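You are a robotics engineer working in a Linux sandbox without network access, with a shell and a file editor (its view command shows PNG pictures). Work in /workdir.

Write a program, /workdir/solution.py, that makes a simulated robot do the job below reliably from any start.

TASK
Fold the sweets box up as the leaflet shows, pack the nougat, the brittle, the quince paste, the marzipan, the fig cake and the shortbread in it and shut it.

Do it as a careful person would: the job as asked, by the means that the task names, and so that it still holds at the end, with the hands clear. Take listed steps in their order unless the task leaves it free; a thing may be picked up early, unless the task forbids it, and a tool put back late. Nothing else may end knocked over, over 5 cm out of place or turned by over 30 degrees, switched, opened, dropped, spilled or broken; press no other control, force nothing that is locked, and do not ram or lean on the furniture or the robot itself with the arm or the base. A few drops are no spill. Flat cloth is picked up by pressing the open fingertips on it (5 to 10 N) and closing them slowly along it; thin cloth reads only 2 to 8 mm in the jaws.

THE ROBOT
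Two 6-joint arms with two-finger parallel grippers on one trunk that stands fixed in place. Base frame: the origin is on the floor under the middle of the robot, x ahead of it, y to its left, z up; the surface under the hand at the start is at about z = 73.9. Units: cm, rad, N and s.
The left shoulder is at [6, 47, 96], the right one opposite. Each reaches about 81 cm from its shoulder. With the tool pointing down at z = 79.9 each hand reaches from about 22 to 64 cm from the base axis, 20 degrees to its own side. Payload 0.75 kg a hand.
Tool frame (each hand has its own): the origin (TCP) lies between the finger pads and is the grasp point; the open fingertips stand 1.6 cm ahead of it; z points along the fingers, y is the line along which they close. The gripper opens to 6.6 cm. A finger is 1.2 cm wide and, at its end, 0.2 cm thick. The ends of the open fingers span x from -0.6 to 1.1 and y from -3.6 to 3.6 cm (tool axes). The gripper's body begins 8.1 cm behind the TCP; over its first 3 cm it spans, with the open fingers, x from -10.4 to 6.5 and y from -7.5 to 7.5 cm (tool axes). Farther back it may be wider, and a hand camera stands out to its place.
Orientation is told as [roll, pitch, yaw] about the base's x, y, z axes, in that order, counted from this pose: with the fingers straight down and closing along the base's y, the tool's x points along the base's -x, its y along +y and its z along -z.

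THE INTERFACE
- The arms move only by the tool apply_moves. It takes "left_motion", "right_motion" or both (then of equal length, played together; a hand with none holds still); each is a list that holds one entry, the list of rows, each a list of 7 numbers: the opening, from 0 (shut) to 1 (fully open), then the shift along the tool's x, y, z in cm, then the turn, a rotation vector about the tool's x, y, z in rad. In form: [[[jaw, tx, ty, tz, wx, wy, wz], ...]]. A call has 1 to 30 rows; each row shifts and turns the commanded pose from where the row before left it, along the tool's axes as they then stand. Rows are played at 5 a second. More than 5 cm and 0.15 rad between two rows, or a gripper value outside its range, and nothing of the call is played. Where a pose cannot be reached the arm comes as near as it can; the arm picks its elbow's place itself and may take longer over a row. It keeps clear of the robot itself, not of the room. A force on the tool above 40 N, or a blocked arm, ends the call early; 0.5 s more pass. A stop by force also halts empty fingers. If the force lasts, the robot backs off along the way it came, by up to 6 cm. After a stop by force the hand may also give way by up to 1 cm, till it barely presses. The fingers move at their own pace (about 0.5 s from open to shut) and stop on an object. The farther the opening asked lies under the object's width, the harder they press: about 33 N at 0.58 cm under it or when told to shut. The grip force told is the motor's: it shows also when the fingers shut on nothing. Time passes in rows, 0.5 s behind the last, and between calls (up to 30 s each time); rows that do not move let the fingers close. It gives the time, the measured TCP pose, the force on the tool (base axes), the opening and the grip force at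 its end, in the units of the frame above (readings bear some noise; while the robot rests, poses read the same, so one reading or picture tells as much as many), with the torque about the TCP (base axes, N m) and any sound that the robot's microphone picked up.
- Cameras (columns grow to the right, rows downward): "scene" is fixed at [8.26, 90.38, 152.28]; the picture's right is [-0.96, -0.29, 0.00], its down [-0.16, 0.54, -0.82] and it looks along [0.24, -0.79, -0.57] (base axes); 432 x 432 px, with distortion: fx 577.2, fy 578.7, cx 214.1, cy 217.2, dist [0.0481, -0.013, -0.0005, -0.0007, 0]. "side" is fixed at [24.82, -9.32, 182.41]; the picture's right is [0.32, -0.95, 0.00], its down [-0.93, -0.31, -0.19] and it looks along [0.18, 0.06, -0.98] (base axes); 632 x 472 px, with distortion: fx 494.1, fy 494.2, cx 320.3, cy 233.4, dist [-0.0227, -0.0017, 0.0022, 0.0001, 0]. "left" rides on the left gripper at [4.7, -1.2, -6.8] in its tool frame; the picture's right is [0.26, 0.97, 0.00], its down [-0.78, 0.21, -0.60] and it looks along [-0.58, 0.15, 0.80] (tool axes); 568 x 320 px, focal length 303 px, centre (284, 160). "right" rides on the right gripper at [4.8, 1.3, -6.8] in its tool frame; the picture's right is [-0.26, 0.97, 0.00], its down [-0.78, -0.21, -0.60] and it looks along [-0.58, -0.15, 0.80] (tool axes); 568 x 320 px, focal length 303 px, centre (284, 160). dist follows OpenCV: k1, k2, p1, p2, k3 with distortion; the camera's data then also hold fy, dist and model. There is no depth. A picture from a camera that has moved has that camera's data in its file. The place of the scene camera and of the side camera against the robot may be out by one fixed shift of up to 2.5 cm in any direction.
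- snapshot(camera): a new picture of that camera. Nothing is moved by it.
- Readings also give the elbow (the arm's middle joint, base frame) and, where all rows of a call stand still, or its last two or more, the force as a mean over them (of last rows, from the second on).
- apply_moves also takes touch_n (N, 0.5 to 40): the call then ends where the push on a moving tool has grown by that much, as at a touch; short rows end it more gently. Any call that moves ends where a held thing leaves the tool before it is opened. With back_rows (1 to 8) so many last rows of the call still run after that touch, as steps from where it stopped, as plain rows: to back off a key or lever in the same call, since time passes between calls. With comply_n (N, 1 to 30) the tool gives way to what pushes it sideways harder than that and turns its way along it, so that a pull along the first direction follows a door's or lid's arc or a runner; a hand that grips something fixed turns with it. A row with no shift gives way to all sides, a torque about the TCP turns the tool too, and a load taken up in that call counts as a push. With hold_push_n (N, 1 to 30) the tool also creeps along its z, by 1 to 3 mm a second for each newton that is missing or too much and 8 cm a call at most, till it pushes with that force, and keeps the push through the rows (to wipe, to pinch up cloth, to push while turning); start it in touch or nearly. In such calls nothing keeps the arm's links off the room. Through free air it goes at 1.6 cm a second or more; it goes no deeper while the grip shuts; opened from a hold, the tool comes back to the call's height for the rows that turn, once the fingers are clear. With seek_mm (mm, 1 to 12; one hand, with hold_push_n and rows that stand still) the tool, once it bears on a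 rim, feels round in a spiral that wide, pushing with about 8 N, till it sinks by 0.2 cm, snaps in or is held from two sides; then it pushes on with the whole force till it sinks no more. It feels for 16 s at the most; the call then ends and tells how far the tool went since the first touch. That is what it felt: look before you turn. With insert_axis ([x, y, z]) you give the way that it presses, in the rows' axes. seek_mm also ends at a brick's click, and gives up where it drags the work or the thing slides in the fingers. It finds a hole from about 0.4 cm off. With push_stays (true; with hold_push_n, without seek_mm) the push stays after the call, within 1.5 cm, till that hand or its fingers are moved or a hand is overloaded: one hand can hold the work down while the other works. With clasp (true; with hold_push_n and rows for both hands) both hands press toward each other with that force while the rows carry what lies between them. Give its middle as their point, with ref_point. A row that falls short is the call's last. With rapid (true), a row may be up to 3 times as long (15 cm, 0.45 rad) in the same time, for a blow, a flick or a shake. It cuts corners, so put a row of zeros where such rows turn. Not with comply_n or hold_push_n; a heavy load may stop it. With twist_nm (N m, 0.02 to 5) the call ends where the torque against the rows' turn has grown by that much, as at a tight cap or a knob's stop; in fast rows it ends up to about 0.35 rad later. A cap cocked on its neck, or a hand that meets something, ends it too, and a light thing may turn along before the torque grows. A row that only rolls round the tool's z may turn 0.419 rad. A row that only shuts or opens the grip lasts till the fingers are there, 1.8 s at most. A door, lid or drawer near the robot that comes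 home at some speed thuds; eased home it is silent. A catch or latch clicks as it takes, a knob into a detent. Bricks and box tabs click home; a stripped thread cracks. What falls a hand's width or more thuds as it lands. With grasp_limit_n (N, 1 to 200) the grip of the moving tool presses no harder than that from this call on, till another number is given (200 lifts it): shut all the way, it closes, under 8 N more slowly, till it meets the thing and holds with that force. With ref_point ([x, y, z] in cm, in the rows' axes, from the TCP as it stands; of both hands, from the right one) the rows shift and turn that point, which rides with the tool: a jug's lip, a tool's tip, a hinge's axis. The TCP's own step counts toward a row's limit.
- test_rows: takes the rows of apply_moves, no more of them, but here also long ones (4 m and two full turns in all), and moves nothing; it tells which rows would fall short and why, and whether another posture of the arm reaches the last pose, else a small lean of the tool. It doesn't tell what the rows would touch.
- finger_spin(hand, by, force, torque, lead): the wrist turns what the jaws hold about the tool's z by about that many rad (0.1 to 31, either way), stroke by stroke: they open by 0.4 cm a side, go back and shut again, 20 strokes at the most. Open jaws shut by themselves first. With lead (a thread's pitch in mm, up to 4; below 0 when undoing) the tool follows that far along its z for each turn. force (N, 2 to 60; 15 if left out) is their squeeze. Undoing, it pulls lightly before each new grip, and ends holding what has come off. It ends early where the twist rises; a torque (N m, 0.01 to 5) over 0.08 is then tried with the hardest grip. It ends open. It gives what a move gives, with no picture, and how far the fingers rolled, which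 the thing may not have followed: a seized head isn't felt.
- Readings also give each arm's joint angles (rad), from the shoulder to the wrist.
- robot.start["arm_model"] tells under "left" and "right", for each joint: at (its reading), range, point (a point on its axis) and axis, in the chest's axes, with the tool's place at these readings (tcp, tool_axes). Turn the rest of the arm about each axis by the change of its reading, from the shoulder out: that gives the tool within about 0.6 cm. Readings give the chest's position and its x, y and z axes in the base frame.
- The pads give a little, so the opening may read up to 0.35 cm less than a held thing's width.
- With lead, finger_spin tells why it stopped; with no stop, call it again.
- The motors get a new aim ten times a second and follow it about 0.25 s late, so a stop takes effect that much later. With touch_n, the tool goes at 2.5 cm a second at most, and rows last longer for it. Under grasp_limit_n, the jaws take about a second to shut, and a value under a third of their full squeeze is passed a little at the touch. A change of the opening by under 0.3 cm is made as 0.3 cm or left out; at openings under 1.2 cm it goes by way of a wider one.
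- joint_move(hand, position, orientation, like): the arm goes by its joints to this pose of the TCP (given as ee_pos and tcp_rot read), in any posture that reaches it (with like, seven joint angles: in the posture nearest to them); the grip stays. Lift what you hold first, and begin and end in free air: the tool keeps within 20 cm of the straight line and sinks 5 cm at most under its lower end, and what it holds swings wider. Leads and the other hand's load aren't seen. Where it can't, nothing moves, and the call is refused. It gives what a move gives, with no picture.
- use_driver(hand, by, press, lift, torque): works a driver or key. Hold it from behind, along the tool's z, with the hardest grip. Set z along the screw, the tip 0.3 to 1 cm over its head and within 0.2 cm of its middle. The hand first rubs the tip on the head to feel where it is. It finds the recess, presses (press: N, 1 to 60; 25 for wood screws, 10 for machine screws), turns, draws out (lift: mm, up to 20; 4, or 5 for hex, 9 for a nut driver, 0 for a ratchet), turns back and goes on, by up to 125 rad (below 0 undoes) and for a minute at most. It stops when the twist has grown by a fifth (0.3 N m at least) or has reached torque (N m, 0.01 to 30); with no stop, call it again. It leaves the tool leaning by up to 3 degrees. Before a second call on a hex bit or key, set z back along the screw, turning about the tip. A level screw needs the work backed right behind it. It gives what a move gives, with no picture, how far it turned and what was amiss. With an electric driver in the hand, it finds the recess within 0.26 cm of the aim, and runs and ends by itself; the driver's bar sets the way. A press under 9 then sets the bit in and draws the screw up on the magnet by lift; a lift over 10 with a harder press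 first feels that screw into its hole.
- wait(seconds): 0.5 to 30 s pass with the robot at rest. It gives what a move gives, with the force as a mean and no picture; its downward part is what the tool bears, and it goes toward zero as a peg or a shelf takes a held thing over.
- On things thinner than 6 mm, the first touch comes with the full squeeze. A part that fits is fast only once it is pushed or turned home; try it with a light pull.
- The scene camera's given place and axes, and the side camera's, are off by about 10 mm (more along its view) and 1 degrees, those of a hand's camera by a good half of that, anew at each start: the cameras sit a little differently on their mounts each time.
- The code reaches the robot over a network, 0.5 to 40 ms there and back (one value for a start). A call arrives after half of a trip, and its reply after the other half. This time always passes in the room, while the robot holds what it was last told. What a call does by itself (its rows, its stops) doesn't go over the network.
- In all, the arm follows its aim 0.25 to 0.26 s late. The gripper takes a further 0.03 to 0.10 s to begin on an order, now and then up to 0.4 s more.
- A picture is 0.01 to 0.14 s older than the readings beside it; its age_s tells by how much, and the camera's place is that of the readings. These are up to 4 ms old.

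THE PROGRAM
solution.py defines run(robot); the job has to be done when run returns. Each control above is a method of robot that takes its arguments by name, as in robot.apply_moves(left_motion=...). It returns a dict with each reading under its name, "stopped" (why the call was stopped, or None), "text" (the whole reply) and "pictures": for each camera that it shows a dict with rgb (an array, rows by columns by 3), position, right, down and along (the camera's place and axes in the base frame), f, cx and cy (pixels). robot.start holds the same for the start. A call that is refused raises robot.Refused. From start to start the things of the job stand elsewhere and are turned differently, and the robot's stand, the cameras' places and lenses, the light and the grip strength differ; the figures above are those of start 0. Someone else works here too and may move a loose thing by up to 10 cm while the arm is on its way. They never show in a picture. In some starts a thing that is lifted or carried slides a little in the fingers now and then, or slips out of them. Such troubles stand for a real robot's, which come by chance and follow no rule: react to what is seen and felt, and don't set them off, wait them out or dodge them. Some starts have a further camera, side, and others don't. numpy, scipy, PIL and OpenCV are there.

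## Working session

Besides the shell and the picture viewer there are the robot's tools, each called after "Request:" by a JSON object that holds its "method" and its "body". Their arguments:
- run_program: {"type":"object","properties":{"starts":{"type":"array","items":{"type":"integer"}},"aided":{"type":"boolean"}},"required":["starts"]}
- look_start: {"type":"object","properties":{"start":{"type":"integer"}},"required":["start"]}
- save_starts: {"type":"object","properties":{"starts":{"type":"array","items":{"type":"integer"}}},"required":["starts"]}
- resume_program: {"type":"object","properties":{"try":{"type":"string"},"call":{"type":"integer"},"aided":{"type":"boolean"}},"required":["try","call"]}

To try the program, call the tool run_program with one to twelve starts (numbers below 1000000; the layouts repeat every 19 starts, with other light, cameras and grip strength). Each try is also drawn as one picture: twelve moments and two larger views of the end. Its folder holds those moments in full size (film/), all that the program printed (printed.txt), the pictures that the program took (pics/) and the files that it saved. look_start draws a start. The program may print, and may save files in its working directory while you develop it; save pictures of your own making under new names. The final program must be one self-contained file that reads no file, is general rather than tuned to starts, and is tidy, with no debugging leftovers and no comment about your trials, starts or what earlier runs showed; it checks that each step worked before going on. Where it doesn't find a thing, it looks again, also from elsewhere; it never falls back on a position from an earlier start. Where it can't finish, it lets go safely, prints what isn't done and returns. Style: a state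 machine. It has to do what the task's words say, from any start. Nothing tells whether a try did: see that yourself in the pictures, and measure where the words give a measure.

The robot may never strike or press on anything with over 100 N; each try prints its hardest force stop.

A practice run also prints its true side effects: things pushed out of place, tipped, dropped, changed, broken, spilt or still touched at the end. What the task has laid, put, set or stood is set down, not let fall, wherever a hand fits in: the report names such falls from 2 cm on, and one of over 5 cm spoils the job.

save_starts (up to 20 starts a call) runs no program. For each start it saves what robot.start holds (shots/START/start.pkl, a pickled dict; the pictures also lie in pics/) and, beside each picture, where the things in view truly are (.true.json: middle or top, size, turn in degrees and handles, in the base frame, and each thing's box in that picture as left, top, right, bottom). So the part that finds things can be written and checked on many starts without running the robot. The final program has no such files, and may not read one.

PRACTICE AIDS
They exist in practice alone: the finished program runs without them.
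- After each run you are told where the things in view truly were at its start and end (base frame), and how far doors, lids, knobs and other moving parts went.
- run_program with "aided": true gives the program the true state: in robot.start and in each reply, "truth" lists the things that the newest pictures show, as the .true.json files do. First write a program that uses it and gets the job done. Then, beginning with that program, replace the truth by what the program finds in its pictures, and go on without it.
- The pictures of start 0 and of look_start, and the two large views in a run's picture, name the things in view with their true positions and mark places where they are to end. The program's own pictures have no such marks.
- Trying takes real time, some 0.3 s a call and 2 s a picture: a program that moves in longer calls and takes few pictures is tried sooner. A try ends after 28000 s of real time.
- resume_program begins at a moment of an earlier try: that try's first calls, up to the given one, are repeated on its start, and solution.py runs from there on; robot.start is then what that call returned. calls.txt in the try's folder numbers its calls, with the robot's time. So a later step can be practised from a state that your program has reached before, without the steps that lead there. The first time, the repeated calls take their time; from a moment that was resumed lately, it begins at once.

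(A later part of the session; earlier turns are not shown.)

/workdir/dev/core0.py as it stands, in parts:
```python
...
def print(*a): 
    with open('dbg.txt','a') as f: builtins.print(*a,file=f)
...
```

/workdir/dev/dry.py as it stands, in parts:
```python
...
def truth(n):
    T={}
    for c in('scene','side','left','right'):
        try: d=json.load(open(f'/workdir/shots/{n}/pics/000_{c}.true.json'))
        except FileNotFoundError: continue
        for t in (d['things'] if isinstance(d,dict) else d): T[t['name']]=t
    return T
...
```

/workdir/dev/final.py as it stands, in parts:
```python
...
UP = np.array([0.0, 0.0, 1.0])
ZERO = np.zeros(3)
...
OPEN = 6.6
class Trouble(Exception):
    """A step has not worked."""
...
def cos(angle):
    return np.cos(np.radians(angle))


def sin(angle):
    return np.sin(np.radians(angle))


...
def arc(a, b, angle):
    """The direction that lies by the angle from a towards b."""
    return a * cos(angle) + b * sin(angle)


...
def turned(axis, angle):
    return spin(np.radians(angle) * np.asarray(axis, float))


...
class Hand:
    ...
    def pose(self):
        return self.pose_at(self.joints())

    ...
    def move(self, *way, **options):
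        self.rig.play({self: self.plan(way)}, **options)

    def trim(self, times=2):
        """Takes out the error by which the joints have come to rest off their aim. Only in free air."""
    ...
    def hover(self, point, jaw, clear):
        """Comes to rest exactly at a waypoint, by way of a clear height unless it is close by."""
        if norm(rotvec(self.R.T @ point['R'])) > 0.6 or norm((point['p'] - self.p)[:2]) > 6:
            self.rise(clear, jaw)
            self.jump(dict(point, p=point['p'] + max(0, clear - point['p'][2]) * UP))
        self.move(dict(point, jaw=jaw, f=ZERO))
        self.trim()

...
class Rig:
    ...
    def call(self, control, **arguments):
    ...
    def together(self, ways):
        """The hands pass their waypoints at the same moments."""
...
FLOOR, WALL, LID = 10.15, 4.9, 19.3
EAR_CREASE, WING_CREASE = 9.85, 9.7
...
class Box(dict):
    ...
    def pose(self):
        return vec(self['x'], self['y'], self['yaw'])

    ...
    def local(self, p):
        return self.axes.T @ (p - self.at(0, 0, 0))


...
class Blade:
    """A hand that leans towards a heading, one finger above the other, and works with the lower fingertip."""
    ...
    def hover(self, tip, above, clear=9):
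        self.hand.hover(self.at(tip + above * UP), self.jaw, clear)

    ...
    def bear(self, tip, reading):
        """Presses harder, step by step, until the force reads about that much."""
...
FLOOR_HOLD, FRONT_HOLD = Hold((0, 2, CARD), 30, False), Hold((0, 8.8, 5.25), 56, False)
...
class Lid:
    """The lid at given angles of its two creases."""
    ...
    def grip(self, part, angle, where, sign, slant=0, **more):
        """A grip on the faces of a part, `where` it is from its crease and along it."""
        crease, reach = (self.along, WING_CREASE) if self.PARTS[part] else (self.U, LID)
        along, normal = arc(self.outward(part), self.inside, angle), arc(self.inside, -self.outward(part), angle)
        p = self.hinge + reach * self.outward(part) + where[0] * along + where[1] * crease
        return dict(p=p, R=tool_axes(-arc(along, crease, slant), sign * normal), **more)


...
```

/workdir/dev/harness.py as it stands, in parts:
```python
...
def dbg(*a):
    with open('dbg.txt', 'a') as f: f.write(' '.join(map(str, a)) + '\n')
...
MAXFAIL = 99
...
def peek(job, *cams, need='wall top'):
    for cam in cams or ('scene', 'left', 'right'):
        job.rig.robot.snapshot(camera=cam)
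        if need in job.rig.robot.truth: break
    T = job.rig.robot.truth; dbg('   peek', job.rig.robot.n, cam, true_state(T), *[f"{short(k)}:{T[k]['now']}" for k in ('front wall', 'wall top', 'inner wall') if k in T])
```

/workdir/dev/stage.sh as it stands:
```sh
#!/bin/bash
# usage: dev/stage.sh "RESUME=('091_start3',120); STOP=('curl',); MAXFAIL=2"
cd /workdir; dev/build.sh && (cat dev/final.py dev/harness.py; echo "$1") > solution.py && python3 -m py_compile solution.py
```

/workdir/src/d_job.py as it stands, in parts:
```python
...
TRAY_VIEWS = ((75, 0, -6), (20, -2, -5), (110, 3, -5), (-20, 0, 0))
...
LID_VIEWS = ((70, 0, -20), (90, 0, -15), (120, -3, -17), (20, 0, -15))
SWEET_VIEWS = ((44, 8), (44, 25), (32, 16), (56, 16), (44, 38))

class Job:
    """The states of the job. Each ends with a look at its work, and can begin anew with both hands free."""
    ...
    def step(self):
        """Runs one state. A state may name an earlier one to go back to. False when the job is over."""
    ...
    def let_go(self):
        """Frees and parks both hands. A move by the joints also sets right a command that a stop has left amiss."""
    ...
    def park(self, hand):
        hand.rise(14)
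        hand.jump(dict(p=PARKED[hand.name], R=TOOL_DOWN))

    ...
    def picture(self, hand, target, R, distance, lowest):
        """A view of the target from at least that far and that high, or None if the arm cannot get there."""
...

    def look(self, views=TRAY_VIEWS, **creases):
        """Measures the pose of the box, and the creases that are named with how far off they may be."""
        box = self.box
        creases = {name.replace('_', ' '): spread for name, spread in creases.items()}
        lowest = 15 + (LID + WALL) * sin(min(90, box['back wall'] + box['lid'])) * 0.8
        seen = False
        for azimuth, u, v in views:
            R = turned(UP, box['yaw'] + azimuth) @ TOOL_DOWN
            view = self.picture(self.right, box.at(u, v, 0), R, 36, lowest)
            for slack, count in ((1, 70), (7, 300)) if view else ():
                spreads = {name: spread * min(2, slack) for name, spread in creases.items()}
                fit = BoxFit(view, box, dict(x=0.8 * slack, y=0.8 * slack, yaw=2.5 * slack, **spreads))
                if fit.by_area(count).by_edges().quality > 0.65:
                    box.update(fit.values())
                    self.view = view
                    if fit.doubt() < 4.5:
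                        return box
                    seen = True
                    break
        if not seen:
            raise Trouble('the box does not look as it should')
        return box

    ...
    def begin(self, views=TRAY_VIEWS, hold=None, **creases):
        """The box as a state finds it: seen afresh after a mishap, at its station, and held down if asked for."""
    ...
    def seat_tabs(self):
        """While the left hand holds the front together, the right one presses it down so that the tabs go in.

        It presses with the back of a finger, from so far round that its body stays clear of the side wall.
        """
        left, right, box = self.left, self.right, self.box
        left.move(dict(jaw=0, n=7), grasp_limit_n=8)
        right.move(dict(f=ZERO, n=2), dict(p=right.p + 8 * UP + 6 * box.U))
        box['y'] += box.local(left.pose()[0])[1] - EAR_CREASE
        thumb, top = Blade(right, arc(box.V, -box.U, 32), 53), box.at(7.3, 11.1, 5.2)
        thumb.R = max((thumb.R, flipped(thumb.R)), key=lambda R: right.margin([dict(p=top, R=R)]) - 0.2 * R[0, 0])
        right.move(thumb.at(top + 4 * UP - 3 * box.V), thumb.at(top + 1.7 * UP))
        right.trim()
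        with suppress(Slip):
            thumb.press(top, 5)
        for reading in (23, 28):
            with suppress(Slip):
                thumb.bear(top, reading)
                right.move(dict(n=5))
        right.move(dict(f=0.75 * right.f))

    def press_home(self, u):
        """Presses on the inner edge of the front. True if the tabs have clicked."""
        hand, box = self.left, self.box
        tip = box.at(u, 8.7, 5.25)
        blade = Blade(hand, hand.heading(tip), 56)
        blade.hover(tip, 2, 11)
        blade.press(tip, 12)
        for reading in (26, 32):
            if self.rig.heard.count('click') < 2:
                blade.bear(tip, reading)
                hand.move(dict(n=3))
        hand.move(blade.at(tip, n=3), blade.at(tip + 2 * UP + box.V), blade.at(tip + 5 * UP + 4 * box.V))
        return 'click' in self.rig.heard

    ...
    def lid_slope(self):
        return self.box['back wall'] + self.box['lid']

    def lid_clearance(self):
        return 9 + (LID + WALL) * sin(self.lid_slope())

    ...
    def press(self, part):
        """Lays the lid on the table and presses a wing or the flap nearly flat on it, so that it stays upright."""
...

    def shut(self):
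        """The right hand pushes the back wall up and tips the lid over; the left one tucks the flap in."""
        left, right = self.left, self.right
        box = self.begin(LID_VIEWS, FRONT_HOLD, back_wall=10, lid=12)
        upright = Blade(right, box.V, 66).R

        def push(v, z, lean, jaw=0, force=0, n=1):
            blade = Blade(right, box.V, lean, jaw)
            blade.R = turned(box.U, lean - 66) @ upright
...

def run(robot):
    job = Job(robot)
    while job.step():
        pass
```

```bash
cd /workdir; python3 - <<'E'
s=open('src/d_job.py').read()
def sub(a,b):
    global s
    assert s.count(a)==1,(s.count(a),a); s=s.replace(a,b)
sub("arc(box.V, -box.U, 32), 53), box.at(7.3, 11.1, 5.2)","arc(box.V, -box.U, 32), 60), box.at(7.3, 11, 5.2)")
sub("        right.move(dict(f=0.75 * right.f))\n","")
sub("""        for reading in (26, 32):
            if self.rig.heard.count('click') < 2:
                blade.bear(tip, reading)
                hand.move(dict(n=3))
""","""        for reading in (26, 34):
            blade.bear(tip, reading)
            hand.move(dict(n=3))
""")
# look with either hand
sub("def look(self, views=TRAY_VIEWS, **creases):","def look(self, views=TRAY_VIEWS, hand=None, **creases):")
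sub("        lowest = 15 + (LID + WALL) * sin(min(90, box['back wall'] + box['lid'])) * 0.8\n","        lowest = 15 + (LID + WALL) * sin(min(90, self.lid_slope())) * 0.8 * (hand is not self.left)\n")
sub("view = self.picture(self.right, box.at(u, v, 0), R, 36, lowest)","view = self.picture(hand or self.right, box.at(u, v, 0), R, 36, lowest)")
sub("SWEET_VIEWS =","SHUT_VIEWS = ((-70, 0, 2), (-45, 0, 3), (-100, -2, 3))\nSWEET_VIEWS =")
a=s.index("    def shut(self):"); b=s.index("def run(robot):")
s=s[:a]+'''    def behind_lid(self, v, z, lean, jaw=0, force=0, n=1):
        """A waypoint for the right hand with its lower fingertip behind the back wall and its upper one on the lid."""
        blade = Blade(self.right, self.box.V, lean, jaw)
        blade.R = turned(self.box.U, lean - 66) @ Blade(self.right, self.box.V, 66).R
        return blade.at(self.box.at(0, v, z), force * self.box.V, jaw=jaw, ramp=True, n=n)

    def shut(self):
        """The right hand pushes the back wall up and tips the lid over. It stays there till the lid holds by itself."""
        hand, at = self.right, self.behind_lid
        box = self.begin(LID_VIEWS, FRONT_HOLD, back_wall=10, lid=12)
        lid = Lid(box, box['back wall'], box['lid'])
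        _, v, z = box.local(lid.hinge + 16.5 * lid.along - 1.5 * lid.inside)
        v, z = min(v, -24), min(z, 13)
        hand.hover(at(v - 10, z, 66), 0, self.lid_clearance() + 2)
        hand.move(at(v, z, 66), at(-24, 13, 66), at(-18, 13, 66), at(-15.5, 9, 66, n=3), at(-14.5, 4.3, 66, n=4),
                  at(-10.4, 4.2, 66, 0, 2, 6))
        if box.local(hand.pose()[0])[1] < -11.5:
            raise Trouble('the back wall does not come up')
        hand.move(at(-10.4, 4.2, 66, OPEN, 2, 5), at(-10.6, 4.2, 25, OPEN, n=8))
        self.held_down = None
        self.left.move(dict(f=ZERO, n=2), dict(p=box.at(0, 10.5, 6)), dict(p=box.at(0, 14, 7)))
        if any(self.tuck(seconds) for seconds in (8, 20, 30)):
            hand.move(dict(p=hand.p - 3 * box.V + 3 * UP, f=ZERO, n=3), dict(p=hand.p - 6 * box.V + 14 * UP))
            return
        hand.move(at(-10.6, 4.2, 66, OPEN, n=10), at(-15, 4.3, 66, n=8), at(-30, 12, 66, n=10))
        box.update({'back wall': 45, 'lid': 50})
        raise Trouble('the lid does not stay shut')

    def tuck(self, seconds):
        """The left hand tucks the flap in as the lid comes down, and presses the lid home. True if it stays."""
        left, right, box = self.left, self.right, self.box
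        finger = Blade(left, left.heading(box.at(0, 8.8, 0)), 56)

        def on_flap(angle, gap=0.0, n=1):
            return finger.at(box.at(0, LID * sin(angle) - FLOOR + gap, max(5.7, 3.05 + LID * cos(angle))), n=n)

        right.move(self.behind_lid(-10.6, 4.2, 21, OPEN, n=3))
        left.hover(on_flap(69, 4.5), 0, 10)
        left.move(on_flap(69, n=7))
        self.rig.together({left: [on_flap(a, -0.1, 4) for a in (75.5, 82)],
                           right: [self.behind_lid(-10.6, 4.2, 90 - a, OPEN, n=4) for a in (75.5, 82)]})
        left.move(finger.at(box.at(0, 12, 8), n=3))
        right.move(self.behind_lid(-10.4, 4.2, 8, OPEN, n=4))
        top = box.at(0, 7.5, 5.3)
        finger = Blade(left, left.heading(top), 38)
        finger.hover(top, 3)
        finger.press(top, 14)
        self.rig.call('wait', seconds=seconds)
        right.move(self.behind_lid(-10.6, 4.2, 25, OPEN, n=4))
        left.move(finger.at(top, n=2), finger.at(top + 2 * UP, n=4), finger.at(top + 10 * UP + 12 * box.V))
        self.rig.call('wait', seconds=4)
        return self.is_shut(SHUT_VIEWS, left)

    def is_shut(self, views, hand):
        self.box.update({'back wall': 88, 'lid': 84, 'flap': 88})
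        with suppress(Trouble):
            self.look(views, hand, back_wall=5, lid=14)
            return self.lid_slope() > 171
        return False

    def check(self):
        """With both hands away, the lid is still shut."""
        self.let_go()
        if not self.is_shut(SHUT_VIEWS, self.left):
            print('The lid does not look shut.')
        self.park(self.left)


'''+s[b:]
open('src/d_job.py','w').write(s)
E
cat > dev/exp.py <<'E'
RESUME=[('100_start5',315),('100_start16',436)]; MAXFAIL=1
def wt(job):
    h=job.right; p,R=h.pose(); peek(job,'scene'); dbg('   lean',np.degrees(np.arccos(-R[2,2])).round(1),'roll',np.degrees(R[2,0]).round(1)); return job.rig.robot.truth.get('wall top',{}).get('now',0)
def seat(self):
    left, right, box = self.left, self.right, self.box
    left.move(dict(jaw=0, n=7), grasp_limit_n=8)
    right.move(dict(f=ZERO, n=2), dict(p=right.p + 8 * UP + 6 * box.U))
    box['y'] += box.local(left.pose()[0])[1] - EAR_CREASE
    first=True
    for heading,lean,u,v in ((32,60,7.3,11),(32,63,7.3,10.9),(32,66,7.3,10.9)):
        dbg('VARIANT',heading,lean,u,v)
        thumb, top = Blade(right, arc(box.V, -box.U, heading), lean), box.at(u, v, 5.2)
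        if not first: right.move(dict(f=ZERO,n=3), thumb.at(top + 1.7*UP))
        else: right.move(thumb.at(top + 4 * UP - 3 * box.V), thumb.at(top + 1.7 * UP)); first=False
        right.trim(1); wt(self)
        try:
            thumb.press(top, 5)
            for r in (23,29): thumb.bear(top, r); right.move(dict(n=5)); w=wt(self)
        except Trouble as e: dbg('TROUBLE',e); w=wt(self)
        if w>78: break
Job.seat_tabs=seat
def EXP(job,spy):
    st=job.states[job.index]
    if st[0]=='raise_lid':
        job.box['flap']=87; G=Job.step.__globals__; grip=Lid.grip
        def g(s,part,angle,*a,**k): return grip(s,part,87-(87-angle)*2.2,*a,**k)
        Lid.grip=g; job.undo=lambda: setattr(Lid,'grip',grip)
    if st==('pack','nougat'): job.undo(); job.box['flap']=70; job.index=job.states.index(('pack','shortbread'))
    if st==('shut',):
        play=job.rig.play
        def p(*a,**k): play(*a,**k); job.right.p[2]<7 and peek(job,'scene')
        job.rig.play=p
    if st==('click',): peek(job,'scene')
    return st!=('bring','lid')
E
dev/stage.sh "$(cat dev/exp.py)"; cd dev; timeout 200 python3 dry.py 16 | tail -5
```

```text
('pack', 'fig cake') 19 s 3 pics 0.2 cpu
('pack', 'shortbread') 21 s 3 pics 0.1 cpu
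('shut',) 53 s 2 pics 0.2 cpu
('check',) 9 s 1 pics 0.0 cpu
16 [ 38. -20.  26.] sim 819 calls 499 pics 65
```

```bash
cd /workdir; cat dev/exp.py; ls runs | tail -5; wc -l src/*.py solution.py
```

```text
RESUME=[('100_start5',315),('100_start16',436)]; MAXFAIL=1
def wt(job):
    h=job.right; p,R=h.pose(); peek(job,'scene'); dbg('   lean',np.degrees(np.arccos(-R[2,2])).round(1),'roll',np.degrees(R[2,0]).round(1)); return job.rig.robot.truth.get('wall top',{}).get('now',0)
def seat(self):
    left, right, box = self.left, self.right, self.box
    left.move(dict(jaw=0, n=7), grasp_limit_n=8)
    right.move(dict(f=ZERO, n=2), dict(p=right.p + 8 * UP + 6 * box.U))
    box['y'] += box.local(left.pose()[0])[1] - EAR_CREASE
    first=True
    for heading,lean,u,v in ((32,60,7.3,11),(32,63,7.3,10.9),(32,66,7.3,10.9)):
        dbg('VARIANT',heading,lean,u,v)
        thumb, top = Blade(right, arc(box.V, -box.U, heading), lean), box.at(u, v, 5.2)
        if not first: right.move(dict(f=ZERO,n=3), thumb.at(top + 1.7*UP))
        else: right.move(thumb.at(top + 4 * UP - 3 * box.V), thumb.at(top + 1.7 * UP)); first=False
        right.trim(1); wt(self)
        try:
            thumb.press(top, 5)
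            for r in (23,29): thumb.bear(top, r); right.move(dict(n=5)); w=wt(self)
        except Trouble as e: dbg('TROUBLE',e); w=wt(self)
        if w>78: break
Job.seat_tabs=seat
def EXP(job,spy):
    st=job.states[job.index]
    if st[0]=='raise_lid':
        job.box['flap']=87; G=Job.step.__globals__; grip=Lid.grip
        def g(s,part,angle,*a,**k): return grip(s,part,87-(87-angle)*2.2,*a,**k)
        Lid.grip=g; job.undo=lambda: setattr(Lid,'grip',grip)
    if st==('pack','nougat'): job.undo(); job.box['flap']=70; job.index=job.states.index(('pack','shortbread'))
    if st==('shut',):
        play=job.rig.play
        def p(*a,**k): play(*a,**k); job.right.p[2]<7 and peek(job,'scene')
        job.rig.play=p
    if st==('click',): peek(job,'scene')
    return st!=('bring','lid')
104_start5
105_start5
106_start16
107_start5
108_start16
   386 src/a_motion.py
   458 src/b_vision.py
   104 src/c_grips.py
   787 src/d_job.py
  1858 solution.py
  3593 total
```

Request:
{"method": "resume_program", "body": {"try": "100_start5", "call": 315, "aided": true}}

```text
start 5: the program ran to its end; ended at 567 s after 66 calls; force stops 0; side effects: none; picture: runs/109_start5/film.png
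truly, at the start (base frame, cm): sweets box middle [47.1, -24.2, 74.0], turned 159.0 degrees; nougat middle [37.5, 4.8, 74.8], turned -3.0 degrees; sweets box inside top [47.0, -24.4, 74.2], turned 159.0 degrees; brittle middle [39.5, 14.3, 74.8], turned -22.0 degrees; quince paste middle [49.0, 2.0, 74.8], turned -13.0 degrees; marzipan middle [49.0, 9.7, 74.8], turned -10.0 degrees; fig cake middle [57.2, 6.5, 74.8], turned -11.0 degrees; shortbread middle [57.0, 18.2, 74.8], turned 21.0 degrees; sweets box right front ear middle [39.7, -7.8, 74.0], turned to -0.0 degrees (shut 90.0, open 0.0); sweets box right side middle [35.3, -19.8, 74.0], turned to 0.0 degrees (shut 90.0, open 0.0); sweets box right back ear middle [30.9, -31.6, 74.0], turned to 0.0 degrees (shut 90.0, open 0.0); sweets box front wall middle [51.5, -12.4, 74.0], turned to -0.0 degrees (shut 90.0, open 0.0); sweets box inner wall middle [53.4, -7.2, 74.0], turned to 0.0 degrees (shut 90.0, open 0.0); sweets box wall top middle [52.5, -9.8, 74.0], turned to -0.0 degrees (shut 90.0, open 0.0); sweets box back wall middle [42.7, -36.0, 74.0], turned to -0.0 degrees (shut 90.0, open 0.0); sweets box left side middle [58.9, -28.6, 74.0], turned to 0.0 degrees (shut 90.0, open 0.0)
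truly, at the end (base frame, cm): sweets box middle [34.4, -13.2, 74.0], turned 180.0 degrees; nougat middle [31.7, 8.5, 74.8], turned -4.0 degrees; sweets box inside top [34.4, -13.3, 74.2], turned 180.0 degrees; brittle middle [39.5, 14.3, 74.8], turned -22.0 degrees; quince paste middle [49.0, 2.0, 74.8], turned -13.0 degrees; marzipan middle [49.0, 9.7, 74.8], turned -10.0 degrees; fig cake middle [57.2, 6.5, 74.8], turned -11.0 degrees; shortbread middle [57.0, 18.2, 74.8], turned 21.0 degrees; sweets box wall top middle [34.4, -3.3, 78.9], turned to 92.4 degrees (shut 90.0, open 0.0); sweets box front wall middle [34.4, -3.0, 76.5], turned to 89.4 degrees (shut 90.0, open 0.0); sweets box inner wall middle [34.4, -3.7, 76.5], turned to 86.8 degrees (shut 90.0, open 0.0); sweets box left front ear middle [41.7, -3.4, 76.5], turned to 89.6 degrees (shut 90.0, open 0.0); sweets box right side middle [24.2, -13.1, 76.5], turned to 89.7 degrees (shut 90.0, open 0.0); sweets box right back ear middle [26.9, -22.9, 76.5], turned to 92.0 degrees (shut 90.0, open 0.0); sweets box left side middle [44.5, -13.2, 76.5], turned to 89.7 degrees (shut 90.0, open 0.0); sweets box back wall middle [34.4, -25.6, 75.0], turned to 23.7 degrees (shut 90.0, open 0.0)
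truly, parts that move: sweets box right front ear turns from 90 (shut) to 0 (open) degrees: -0 at the start, -0 to 94.3 on the way, 89.6 at the end; sweets box right side turns from 90 (shut) to 0 (open) degrees: 0 at the start, 0 to 89.7 on the way, 89.7 at the end; sweets box right back ear turns from 90 (shut) to 0 (open) degrees: 0 at the start, 0 to 92 on the way, 92 at the end; sweets box front wall turns from 90 (shut) to 0 (open) degrees: -0 at the start, -0 to 91.2 on the way, 89.4 at the end; sweets box inner wall turns from 90 (shut) to 0 (open) degrees: 0 at the start, 0 to 122.7 on the way, 86.8 at the end; sweets box wall top turns from 90 (shut) to 0 (open) degrees: -0 at the start, -0 to 93.9 on the way, 92.4 at the end; sweets box back wall turns from 90 (shut) to 0 (open) degrees: -0 at the start, -0 to 23.7 on the way, 23.7 at the end; sweets box left side turns from 90 (shut) to 0 (open) degrees: 0 at the start, 0 to 89.7 on the way, 89.7 at the end
```

Request:
{"method": "resume_program", "body": {"try": "100_start16", "call": 436, "aided": true}}

```text
start 16: the program ran to its end; ended at 804 s after 69 calls; force stops 1, the hardest at 45 N; side effects: none; picture: runs/110_start16/film.png
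truly, at the start (base frame, cm): sweets box middle [38.4, -20.3, 74.0], turned -154.0 degrees; nougat middle [30.2, 6.4, 74.8], turned 17.0 degrees; sweets box inside top [38.5, -20.4, 74.2], turned -154.0 degrees; brittle middle [29.3, 17.8, 74.8], turned -11.0 degrees; quince paste middle [41.5, 8.7, 74.8], turned 14.0 degrees; marzipan middle [43.2, 23.0, 74.8], turned 5.0 degrees; fig cake middle [55.5, 5.4, 74.8], turned 12.0 degrees; shortbread middle [56.9, 17.2, 74.8], turned 31.0 degrees; sweets box front wall middle [32.9, -8.9, 74.0], turned to -0.0 degrees (shut 90.0, open 0.0); sweets box wall top middle [31.7, -6.4, 74.0], turned to -0.0 degrees (shut 90.0, open 0.0); sweets box inner wall middle [30.5, -4.0, 74.0], turned to 0.0 degrees (shut 90.0, open 0.0); sweets box left front ear middle [44.2, -3.3, 74.0], turned to -0.0 degrees (shut 90.0, open 0.0); sweets box right front ear middle [21.5, -14.4, 74.0], turned to -0.0 degrees (shut 90.0, open 0.0); sweets box left side middle [49.8, -14.7, 74.0], turned to 0.0 degrees (shut 90.0, open 0.0); sweets box right side middle [27.1, -25.8, 74.0], turned to 0.0 degrees (shut 90.0, open 0.0); sweets box back wall middle [44.0, -31.6, 74.0], turned to -0.0 degrees (shut 90.0, open 0.0)
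truly, at the end (base frame, cm): sweets box middle [33.1, -15.4, 74.0], turned -166.0 degrees; nougat middle [30.2, 6.0, 74.8], turned 18.0 degrees; sweets box inside top [33.2, -15.6, 74.2], turned -166.0 degrees; brittle middle [29.3, 17.8, 74.8], turned -11.0 degrees; quince paste middle [41.5, 8.7, 74.8], turned 14.0 degrees; marzipan middle [43.2, 23.0, 74.8], turned 5.0 degrees; fig cake middle [55.5, 5.4, 74.8], turned 12.0 degrees; shortbread middle [26.9, -11.8, 75.1], turned -77.0 degrees; sweets box lid flap middle [35.9, -26.7, 97.2], turned to 79.3 degrees (shut 90.0, open 0.0); sweets box lid middle [36.4, -28.6, 87.2], turned to 44.0 degrees (shut 90.0, open 0.0); sweets box right lid wing middle [26.6, -29.0, 87.6], turned to 93.2 degrees (shut 90.0, open 0.0); sweets box left lid wing middle [45.2, -24.5, 87.6], turned to 93.3 degrees (shut 90.0, open 0.0); sweets box right back ear middle [28.3, -26.8, 76.6], turned to 88.9 degrees (shut 90.0, open 0.0); sweets box back wall middle [36.0, -26.9, 75.8], turned to 45.7 degrees (shut 90.0, open 0.0); sweets box left back ear middle [42.7, -23.2, 76.5], turned to 89.1 degrees (shut 90.0, open 0.0); sweets box right side middle [23.2, -17.8, 76.5], turned to 88.9 degrees (shut 90.0, open 0.0)
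truly, parts that move: sweets box front wall turns from 90 (shut) to 0 (open) degrees: -0 at the start, -0 to 89.8 on the way, 89.8 at the end; sweets box wall top turns from 90 (shut) to 0 (open) degrees: -0 at the start, -0 to 85.3 on the way, 85.3 at the end; sweets box inner wall turns from 90 (shut) to 0 (open) degrees: 0 at the start, 0 to 97.8 on the way, 93.9 at the end; sweets box left front ear turns from 90 (shut) to 0 (open) degrees: -0 at the start, -0 to -0 on the way, -0 at the end; sweets box right front ear turns from 90 (shut) to 0 (open) degrees: -0 at the start, -0 to 90.2 on the way, 89.6 at the end; sweets box left side turns from 90 (shut) to 0 (open) degrees: 0 at the start, 0 to 89.1 on the way, 89.1 at the end; sweets box right side turns from 90 (shut) to 0 (open) degrees: 0 at the start, 0 to 88.9 on the way, 88.9 at the end; sweets box back wall turns from 90 (shut) to 0 (open) degrees: -0 at the start, -0 to 90.5 on the way, 45.7 at the end
shut: apply_moves ended early: stopped in row 8 (right hand): the force on the tool passed its limit at 45 N (the readings are fro
```

```bash
cd /workdir; cat runs/109_start5/dbg.txt | cut -c1-220 | tail -90
```

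```text
=== ('roll_in',) call 315 sim 485 real 0 at 20:49:40 pics 0
316 486s hover.rise r[-10.   11.8  23.3]e[-0.2 -0.1 -0.2] F[ 1  3 -1] j0.0 g26.5 
317 488s jump.swing r[-1.9 -2.3 18.3] F[ 3  3 -1] j0.0 g25.4 
318 490s hold_floor.hover r[-1.6 -2.2  4.8]e[0.4 0.3 0.3] F[0 0 2] j0.0 g25.2 
319 490s hover.trim r[-2.1 -2.4  4.5]e[-0.1  0.1 -0. ] F[ 4  3 -2] j0.0 g25.4 
320 491s hover.trim r[-2.1 -2.4  4.5]e[-0.1  0.1 -0. ] F[ 3  2 -4] j0.0 g25.8 
321 492s roll_in.hold_floor r[-2.2 -2.6  0.6]e[-0.2 -0.1  0. ] F[-2  0 11] j0.0 g26.2 
322 494s roll_in.hold_floor r[-2.2 -2.6  0.5]e[-0.2 -0.1 -0. ] F[ 1  4 16] j0.0 g25.9 
323 495s jump.swing l[-4.7 13.8 12.1] F[-2  3  1] j6.6 g0.2 
324 496s fork.hover l[-4.5 13.6  5.3]e[ 0.  -0.1  0.3] F[0 0 2] j6.6 g0.0 
325 497s hover.trim l[-4.5 13.7  4.8]e[ 0.   0.  -0.1] F[0 0 2] j6.6 g0.1 
326 497s hover.trim l[-4.5 13.8  4.8]e[ 0.   0.1 -0.2] F[ 4 -4 -4] j6.6 g0.0 
327 503s roll_in.fork l[-4.7  8.7  5.3]e[-0.2 -0.2  0.3] F[-2  3 10] j3.73 g1.9 
328 504s roll_in.fork l[-4.7  8.8  5.5]e[-0.2  0.   0.1] F[-3  2 15] j3.75 g2.9 
329 506s roll_in.fork l[-4.7  8.8  5.5]e[-0.2  0.   0. ] F[-2  1 16] j3.75 g2.4 
330 507s roll_in.fork l[-4.6  8.8  5.3]e[-0.1  0.   0.1] F[-3  5 17] j3.7 g1.5 
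331 508s roll_in.fork l[-4.7  9.1  4.4]e[-0.2  0.4 -0.6] F[ 2 -6 17] j3.73 g0.8 
332 509s roll_in.fork l[-4.7  9.1  4.1]e[-0.2  0.1 -0. ] F[ 3 -5 20] j3.45 g1.3 
333 510s roll_in.fork l[-4.7  9.   3.7]e[-0.2  0.  -0.1] F[ 4 -8 21] j3.2 g2.4 
334 511s roll_in.fork l[-4.7  9.1  3.3]e[-0.2 -0.1 -0.1] F[ 3 -8 18] j3.0 g2.8 
335 512s roll_in.fork l[-4.7  9.1  2.7]e[-0.2 -0.2 -0.3] F[  5 -11  18] j2.62 g4.1 
336 514s roll_in.fork l[-5.1  9.7  1. ]e[-0.6  0.4 -1.4] F[ 3 -9  7] j2.6 g2.5 
337 515s roll_in.fork l[-5.3 10.   0.3]e[-0.8  0.7 -0.7] F[-4  7 11] j2.45 g0.1 
338 516s roll_in.fork l[-5.3  9.6  0.7]e[-0.8 -0.3 -0.3] F[-4  4  0] j1.65 g2.3 
339 518s roll_in.seat l[-5.3  9.6  0.7]e[-0.8 -0.2 -0.3] F[-3  4  2] j1.12 g5.3 
340 520s roll_in.seat r[ 3.9 -2.5  8.4]e[-0.1 -0.  -0.1] F[ 0  0 -4] j0.0 g25.9 
VARIANT 32 60 7.3 11
341 524s roll_in.seat r[ 7.1 11.   6.9]e[-0.2 -0.1 -0.1] F[-5 -4  2] j0.0 g26.0 
342 525s seat.trim r[ 7.3 11.1  7. ]e[ 0.   0.  -0.1] F[-6 -4  2] j0.0 g25.5 
   peek 343 scene [34.4, -13.2] 0.0 t0 fw=90 wt=60 iw=120 ns=88 nfe=90 nbe=92 fs=88 ffe=90 fw:90.5 wt:59.5 iw:119.9
   lean 59.9 roll 0.2
344 527s seat.press r[ 7.4 11.1  5.2]e[ 0.1 -0.  -0.1] F[-2  0 15] j0.0 g25.3 
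345 528s seat.bear r[ 7.4 11.   5.1]e[ 0.1 -0.  -0.2] F[ 4  8 20] j0.0 g25.4 
346 529s roll_in.seat r[ 7.4 11.   5.1]e[ 0.1 -0.1 -0.2] F[ 4  9 20] j0.0 g25.7 
   peek 347 scene [34.4, -13.2] 0.0 t0 fw=90 wt=62 iw=117 ns=88 nfe=90 nbe=92 fs=88 ffe=90 fw:90.5 wt:62.4 iw:117.2
   lean 55.1 roll -2.0
348 530s seat.bear r[ 7.4 11.   5. ]e[ 0.1 -0.1 -0.3] F[ 5 11 30] j0.0 g25.6 
349 532s roll_in.seat r[ 7.3 10.9  5. ]e[ 0.1 -0.2 -0.4] F[ 4 11 28] j0.0 g25.4 
   peek 350 scene [34.4, -13.2] 0.0 t0 fw=90 wt=74 iw=106 ns=88 nfe=90 nbe=92 fs=88 ffe=90 fw:90.5 wt:73.9 iw:106.3
   lean 52.8 roll -2.7
VARIANT 32 63 7.3 10.9
351 533s roll_in.seat r[ 7.2 10.9  6.4]e[-0.1 -0.1 -0.7] F[ 7  4 -5] j0.0 g25.6 
352 534s seat.trim r[ 7.3 10.9  7. ]e[ 0.  -0.  -0.1] F[ 7  4 -4] j0.0 g26.2 
   peek 353 scene [34.4, -13.2] 0.0 t0 fw=90 iw=105 ns=89 nfe=90 nbe=92 fs=89 ffe=90 fbe=90 fw:89.9 iw:105.3
   lean 62.9 roll 0.3
354 536s seat.press r[ 7.3 10.7  5.2]e[ 0.1 -0.3 -0.2] F[ 1  2 11] j0.0 g25.9 
355 537s seat.bear r[ 7.3 10.6  5.1]e[ 0.  -0.4 -0.3] F[ 5 10 24] j0.0 g25.9 
356 538s roll_in.seat r[ 7.3 10.6  5.1]e[ 0.  -0.4 -0.3] F[ 6 10 23] j0.0 g25.4 
   peek 357 scene [34.4, -13.2] 0.0 t0 fw=90 wt=78 iw=103 ns=89 nfe=90 nbe=92 fs=89 ffe=90 fw:90.5 wt:77.5 iw:102.9
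   lean 56.3 roll -2.4
358 539s seat.bear r[ 7.3 10.6  5. ]e[ 0.  -0.4 -0.3] F[ 4 11 28] j0.0 g25.3 
359 541s roll_in.seat r[ 7.3 10.6  5. ]e[ 0.  -0.4 -0.3] F[ 4 10 28] j0.0 g25.2 
   peek 360 scene [34.4, -13.2] 0.0 t0 fw=90 wt=79 iw=102 ns=89 nfe=90 nbe=92 fs=89 ffe=90 fw:90.5 wt:78.9 iw:101.5
   lean 55.2 roll -2.5
361 543s roll_in.release l[-5.  10.  11.2]e[-0.5  0.2 -0.8] F[ 0  0 -4] j6.55 g0.1 
362 544s _run_code.roll_in l[-4.7 14.9 11.6]e[-0.2  0.1 -0.4] F[ 4 -8  0] j0.0 g25.5 
363 546s jump.swing l[-3.   8.7 10.6] F[ 3 -5 -3] j0.0 g25.9 
364 548s hover.hover l[-3.   8.8  7.2]e[-0.1  0.2 -0.1] F[-3  3  3] j0.0 g26.1 
365 548s hover.trim l[-3.1  8.6  7.3]e[-0.2  0.  -0.1] F[-2  3  3] j0.0 g25.4 
366 549s hover.trim l[-2.9  8.7  7.3]e[ 0.   0.  -0.1] F[-1  3  2] j0.0 g25.5 
367 551s press_home.press l[-2.9  8.8  5.2]e[ 0.1  0.2 -0.2] F[-3  5 18] j0.0 g25.2  heard: click, click
368 552s press_home.bear l[-2.9  8.8  5.2]e[ 0.1  0.2 -0.2] F[ 0  1 20] j0.0 g25.2 
369 553s press_home.bear l[-2.9  8.8  5.2]e[ 0.1  0.2 -0.2] F[ 1 -2 24] j0.0 g25.6 
370 554s roll_in.press_home l[-2.9  8.8  5.2]e[ 0.1  0.1 -0.2] F[ 2 -4 21] j0.0 g25.4 
371 555s press_home.bear l[-2.9  8.8  5.1]e[ 0.   0.1 -0.3] F[ 2 -7 31] j0.0 g25.8 
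372 556s press_home.bear l[-2.9  8.8  5.1]e[ 0.   0.1 -0.3] F[ 4 -9 30] j0.0 g25.2 
373 557s roll_in.press_home l[-2.9  8.8  5.1]e[ 0.1  0.2 -0.3] F[ 6 -9 28] j0.0 g25.2 
374 559s roll_in.press_home l[-2.8 12.5 10.4]e[ 0.1 -0.1  0. ] F[ 2 -3 -4] j0.0 g25.8 
375 560s _run_code.roll_in l[-2.7 24.5 16.8]e[ 0.2 -0.1  0.4] F[ 4 -3 -2] j0.0 g25.9 
376 562s _run_code.roll_in r[ 7.7 11.2  5.9]e[0.4 0.2 0.6] F[1 1 2] j0.0 g25.9 
377 564s roll_in.release r[9.8 7.1 7.6]e[ 0.1 -0.1 -0. ] F[ 1  1 -2] j0.6 g0.1 
378 565s picture.rise r[ 9.6  7.1 22.8]e[-0.1 -0.1  0. ] F[ 2  1 -3] j6.6 g0.0 
379 567s jump.swing r[-10.   11.7  23.8] F[4 8 2] j6.6 g0.0 
   fit 380 q0.86 n266 d0.3 x=34.6 y=-13.3 y=-1.3 fw=84.7 | TRUE [34.4, -13.2] 0.0 t0 fw=89 wt=92 iw=87 bw=24 ns=90 nbe=92 fs=90 ffe=90
   peek 381 scene [34.4, -13.2] 0.0 t0 fw=89 wt=92 iw=87 bw=24 ns=90 nbe=92 fs=90 ffe=90 fw:89.4 wt:92.4 iw:86.8
=== ('click',) call 381 sim 567 real 205 at 20:53:05 pics 8
=== end call 381 sim 567 real 205 at 20:53:05
```

```bash
cd /workdir; cat runs/110_start16/dbg.txt | cut -c1-220 | tail -80; cat runs/110_start16/printed.txt | tail -5 | cut -c1-400
```

```text
438 710s jump.swing r[ -0.2 -34.7  11.1] F[-5  0  0] j3.46 g0.1 
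439 711s pinch.hover r[  0.1 -34.7   6.8]e[0.  0.2 0. ] F[1 0 1] j3.46 g0.1 
440 712s hover.trim r[ -0.1 -34.7   6.6]e[-0.2  0.1 -0.1] F[-5  1  0] j3.46 g0.0 
441 713s hover.trim r[  0.1 -35.    6.7]e[ 0.1 -0.  -0. ] F[-1  0 -4] j3.46 g0.1 
442 715s raise_lid.pinch r[  0.  -34.6   2.1]e[ 0.1 -0.  -0.1] F[2 0 8] j0.17 g32.8 
443 722s _run_code.raise_lid r[-0.  -8.9 23.1]e[-0.  -0.1 -0.1] F[-6 -6  0] j0.17 g33.4 
444 723s _run_code.raise_lid r[-0.  -8.9 23.1]e[-0.  -0.1 -0.1] F[-5 -7  2] j0.17 g33.5 
445 726s _run_code.raise_lid r[  0.  -31.3  11.5]e[-0.   0.1 -0. ] F[-1  0  2] j0.17 g33.3 
446 728s raise_lid.release r[ -0.1 -29.3  17. ]e[-0.  -0.2 -0.1] F[ 0  0 -3] j3.46 g0.1 
447 729s picture.rise r[ -0.2 -29.3  22.6]e[-0.2 -0.2 -0.1] F[ 0  0 -4] j6.57 g0.0 
448 731s jump.swing r[ -9.4 -33.7  26.4] F[5 0 1] j6.57 g0.1 
   fit 449 q0.74 n242 d1.5 x=32.5 y=-14.4 y=13.3 bw=6.3 l=21.3 | TRUE [32.4, -14.5] 14.0 t0 wt=81 iw=98 bw=4 ns=89 nfe=90 nbe=92 fs=89 fbe=91
=== ('pack', 'shortbread') call 449 sim 731 real 64 at 20:55:09 pics 1
450 734s pack.unhold l[ 3.1 13.2 10.4]e[ 0.  -0.2  0. ] F[ 3 -6 -2] j0.0 g25.6 
451 735s jump.swing r[ -8.1 -20.6  26. ] F[-3 -2 -1] j6.57 g0.1 
   fit 452 q0.88 n236 d0.2 x=32.6 y=-14.3 y=13.1 | TRUE [32.5, -14.6] 14.0 t0 fw=90 wt=81 iw=98 f=79 ns=89 nfe=90 nw=93 fs=89
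   sweet 452 shortbread [ 21.7 -24.6   0.3] 13 s-0.01 err [-35.2 -41.8] -18 tilt 0
453 736s picture.rise l[ 2.9 13.3 13.9]e[-0.1 -0.1 -0.1] F[ 0  0 -3] j6.6 g0.3 
454 738s jump.swing l[ 1.1 19.  24.1] F[-3  7 -2] j6.6 g0.0 
   sweet 455 nougat [30.8  6.1  0. ] 18 s0.55 err [0.6 0.1] 0 tilt 0
   sweet 455 brittle [29.8 17.8  0. ] 168 s0.73 err [0.5 0. ] -1 tilt 0
   sweet 455 quince paste [42.   8.8  0. ] 14 s0.87 err [0.5 0.1] 0 tilt 0
   sweet 455 marzipan [32.1  6.5  0. ] 18 s0.20 err [-11.1 -16.5] 12 tilt 0
   sweet 455 fig cake [56.1  5.5  0. ] 13 s0.69 err [0.6 0.1] 1 tilt 0
   sweet 455 shortbread [57.4 17.3  0. ] 30 s0.58 err [0.5 0.1] 0 tilt 0
456 740s jump.swing l[25.2 21.6 12. ] F[-8  7  0] j6.6 g0.0 
   sweet 457 shortbread [57.5 17.3  0. ] 30 s0.86 err [0.6 0.1] 0 tilt 0
458 741s jump.swing l[31.8 25.3  8. ] F[ 2 -2  2] j6.6 g0.1 
459 742s close_in.hover l[31.6 25.1  3.4]e[0.2 0.  0.1] F[ 2 -2  1] j6.2 g0.1 
460 743s hover.trim l[31.5 25.1  3.2]e[ 0.1  0.  -0.1] F[ 3 -1  2] j6.2 g0.0 
461 744s hover.trim l[31.4 25.2  3.2]e[-0.   0.1 -0.1] F[-5  4  1] j6.2 g0.0 
   sweet 462 shortbread [57.5 17.5  0. ] 30 s0.88 err [0.6 0.3] 0 tilt 0
463 745s _run_code.pack l[31.3 25.2  0.5]e[-0.1  0.1 -0.1] F[-2  2  1] j6.2 g0.1 
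464 748s _run_code.pack l[31.3 25.3  0.4]e[-0.1  0.1 -0.3] F[-2  1  2] j3.89 g6.9 
465 754s _run_code.pack l[-5.4  4.8  3. ]e[-0.3  0.3 -0.4] F[-1  5  1] j3.89 g6.3 
466 755s pack.trim l[-5.4  4.3  3.5]e[-0.1 -0.2  0.1] F[-5 12  1] j3.89 g7.1 
467 755s pack.trim l[-5.1  4.3  3.5]e[ 0.1 -0.   0.1] F[ 2 -4 -2] j3.89 g6.4 
468 757s _run_code.pack l[-5.2  4.4  0.6]e[ 0.  -0.  -0.1] F[0 2 2] j3.89 g6.4 
469 760s _run_code.pack l[-5.1 27.8 11.1]e[ 0.2 -0.6  0.5] F[ 2 -5 -1] j4.88 g0.0 
470 761s jump.swing r[ -7.9 -20.5  26.2] F[-1  1  0] j6.57 g0.2 
   fit 471 q0.89 n236 d0.2 x=32.6 y=-14.5 y=13.2 | TRUE [32.5, -14.6] 14.0 t0 fw=90 wt=81 iw=98 l=24 f=79 nfe=90 nbe=92 nw=93
   sweet 471 shortbread [ 26.5 -10.9   0.3] 102 s0.44 err [0.3 0.1] 0 tilt 0
=== ('shut',) call 471 sim 761 real 118 at 20:56:03 pics 6
472 762s rise.p l[-5.1 28.2 12.4]e[ 0.1 -0.3  0.4] F[ 0  0 -3] j0.0 g23.8 
473 764s jump.swing l[ 0.1  8.5 12.3] F[-2  5  2] j0.0 g24.4 
474 765s hover.p l[0.2 8.4 8.1]e[ 0.2 -0.2  0.2] F[-2  4  3] j0.0 g24.6 
475 766s trim.p l[0.2 8.6 7.9]e[ 0.2 -0.1  0.1] F[ 3 -4 -4] j0.0 g24.1 
476 767s trim.p l[0.1 8.7 7.9]e[ 0.1 -0.   0. ] F[ 2 -5 -2] j0.0 g23.7 
477 769s press.p l[-0.   8.8  5.2]e[-0.1  0.1 -0.2] F[ 0  1 14] j0.0 g23.9 
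478 770s jump.swing r[ -9.3 -33.6  26.4] F[5 0 1] j6.57 g0.1 
   fit 479 q0.82 n285 d1.3 x=32.5 y=-14.4 y=13.4 bw=5.5 l=22.2 | TRUE [32.5, -14.6] 14.0 t0 wt=81 iw=98 f=79 ns=89 nfe=90 nbe=92 fs=89 fbe=91
480 771s rise.p r[ -9.5 -33.6  26.4]e[-0.1  0.   0.3] F[2 0 0] j0.0 g26.0 
481 773s jump.swing r[ -0.1 -40.4  22. ] F[-4  3  0] j0.0 g25.8 
482 775s hover.p r[ -0.2 -40.4   6.9]e[-0.2 -0.2 -0.2] F[-4  3  2] j0.0 g25.8 
483 776s trim.p r[ -0.1 -40.4   7. ]e[-0.  -0.2 -0.1] F[-4  3  2] j0.0 g25.9 
484 776s trim.p r[  0.  -40.3   7.1]e[ 0.  -0.  -0.1] F[ 4 -3 -3] j0.0 g25.9 
485 782s shut.p r[  0.9 -10.5   5.1]e[0.9 0.1 0.8] F[ 5 -4  4] j0.0 g25.2 
   peek 486 scene [32.5, -14.6] 14.0 t0 wt=81 iw=98 bw=90 l=41 f=79 nfe=90 nbe=92 fbe=92 wt:81.3 iw:97.8
487 785s shut.p r[ 0.2 -7.5  5.9]e[0.2 0.  0.3] F[ 1 -2 -2] j6.53 g0.1 
   peek 488 scene [32.4, -14.6] 14.0 t0 wt=81 iw=98 bw=90 l=69 f=79 nfe=90 nbe=92 fbe=92 wt:81.4 iw:97.7
489 786s shut.p l[-0.1 13.8  7.1]e[-0.1 -0.2  0.1] F[ 2 -5 -4] j0.0 g24.9 
   peek 490 scene [32.4, -14.3] 14.0 t0 wt=81 iw=98 bw=90 l=68 f=79 nfe=90 nbe=92 fbe=92 wt:81.3 iw:97.8
491 788s tuck.p r[ 0.2 -7.3  5.8]e[0.1 0.1 0.4] F[-1 -2 -1] j6.53 g0.0 
   peek 492 scene [32.4, -14.3] 14.0 t0 wt=81 iw=98 bw=90 l=73 f=79 nfe=90 nbe=92 fbe=92 wt:81.3 iw:97.8
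493 789s hover.p l[ 0.  12.4 10. ]e[-0.   0.1 -0.1] F[-1  1 -4] j0.0 g24.1 
   peek 494 scene [32.4, -14.3] 14.0 t0 wt=81 iw=98 bw=90 l=73 f=79 nfe=90 nbe=92 fbe=92 wt:81.3 iw:97.8
495 789s trim.p l[ 0.1 12.2 10.1]e[ 0.1 -0.   0. ] F[-1  1 -4] j0.0 g24.1 
   peek 496 scene [32.4, -14.3] 14.0 t0 wt=81 iw=98 bw=90 l=72 f=79 nfe=90 nbe=92 fbe=92 wt:81.3 iw:97.8
497 791s tuck.p l[ 0.4  8.1 10.1]e[ 0.3  0.4 -0. ] F[-4 11  4] j0.0 g23.8 
   peek 498 scene [32.8, -14.8] 14.0 t0 wt=81 iw=98 bw=86 l=79 f=84 nfe=90 nbe=89 fbe=89 wt:81.3 iw:97.8
499 794s together.p l[0.6 8.  9. ]e[ 0.8 -0.6  3.1] F[-2  3  2] j0.0 g24.3 r[ 0.9 -8.3  6.1]e[ 1.1 -0.9  1.4] F[ 1 -1  2] j6.53 g0.0 stopped in row 8 (right hand): the force on the tool passed its limit at 45 N (the read
!!! shut: apply_moves ended early: stopped in row 8 (right hand): the force on the tool passed its limit at 45 N (the readings are from after the stop); the commanded pose is now the measured one
500 795s release.p r[ 0.8 -8.5 10.6]e[-0.1  0.3  0.5] F[-1  1 -5] j6.53 g0.1 
501 797s rise.p r[ 0.6 -8.7 24.7]e[-0.2  0.2  0.7] F[-1  0 -3] j6.53 g0.0 
502 798s jump.swing r[ -7.3 -32.6  24.3] F[ 4 -1  1] j6.53 g0.1 
503 800s release.p l[ 0.  10.8 12.2]e[ 0.2 -0.5  1.2] F[ 3 -5 -3] j0.0 g24.0 
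504 801s rise.p l[-0.1 11.1 21.1]e[ 0.1 -0.3  1.1] F[ 1  0 -3] j0.0 g24.1 
505 804s jump.swing l[11.1 48.9 20.5] F[ 3 -2  0] j0.0 g23.7 
=== ('shut',) call 505 sim 804 real 212 at 20:57:37 pics 14
=== end call 505 sim 804 real 212 at 20:57:37
shut: apply_moves ended early: stopped in row 8 (right hand): the force on the tool passed its limit at 45 N (the readings are fro
```

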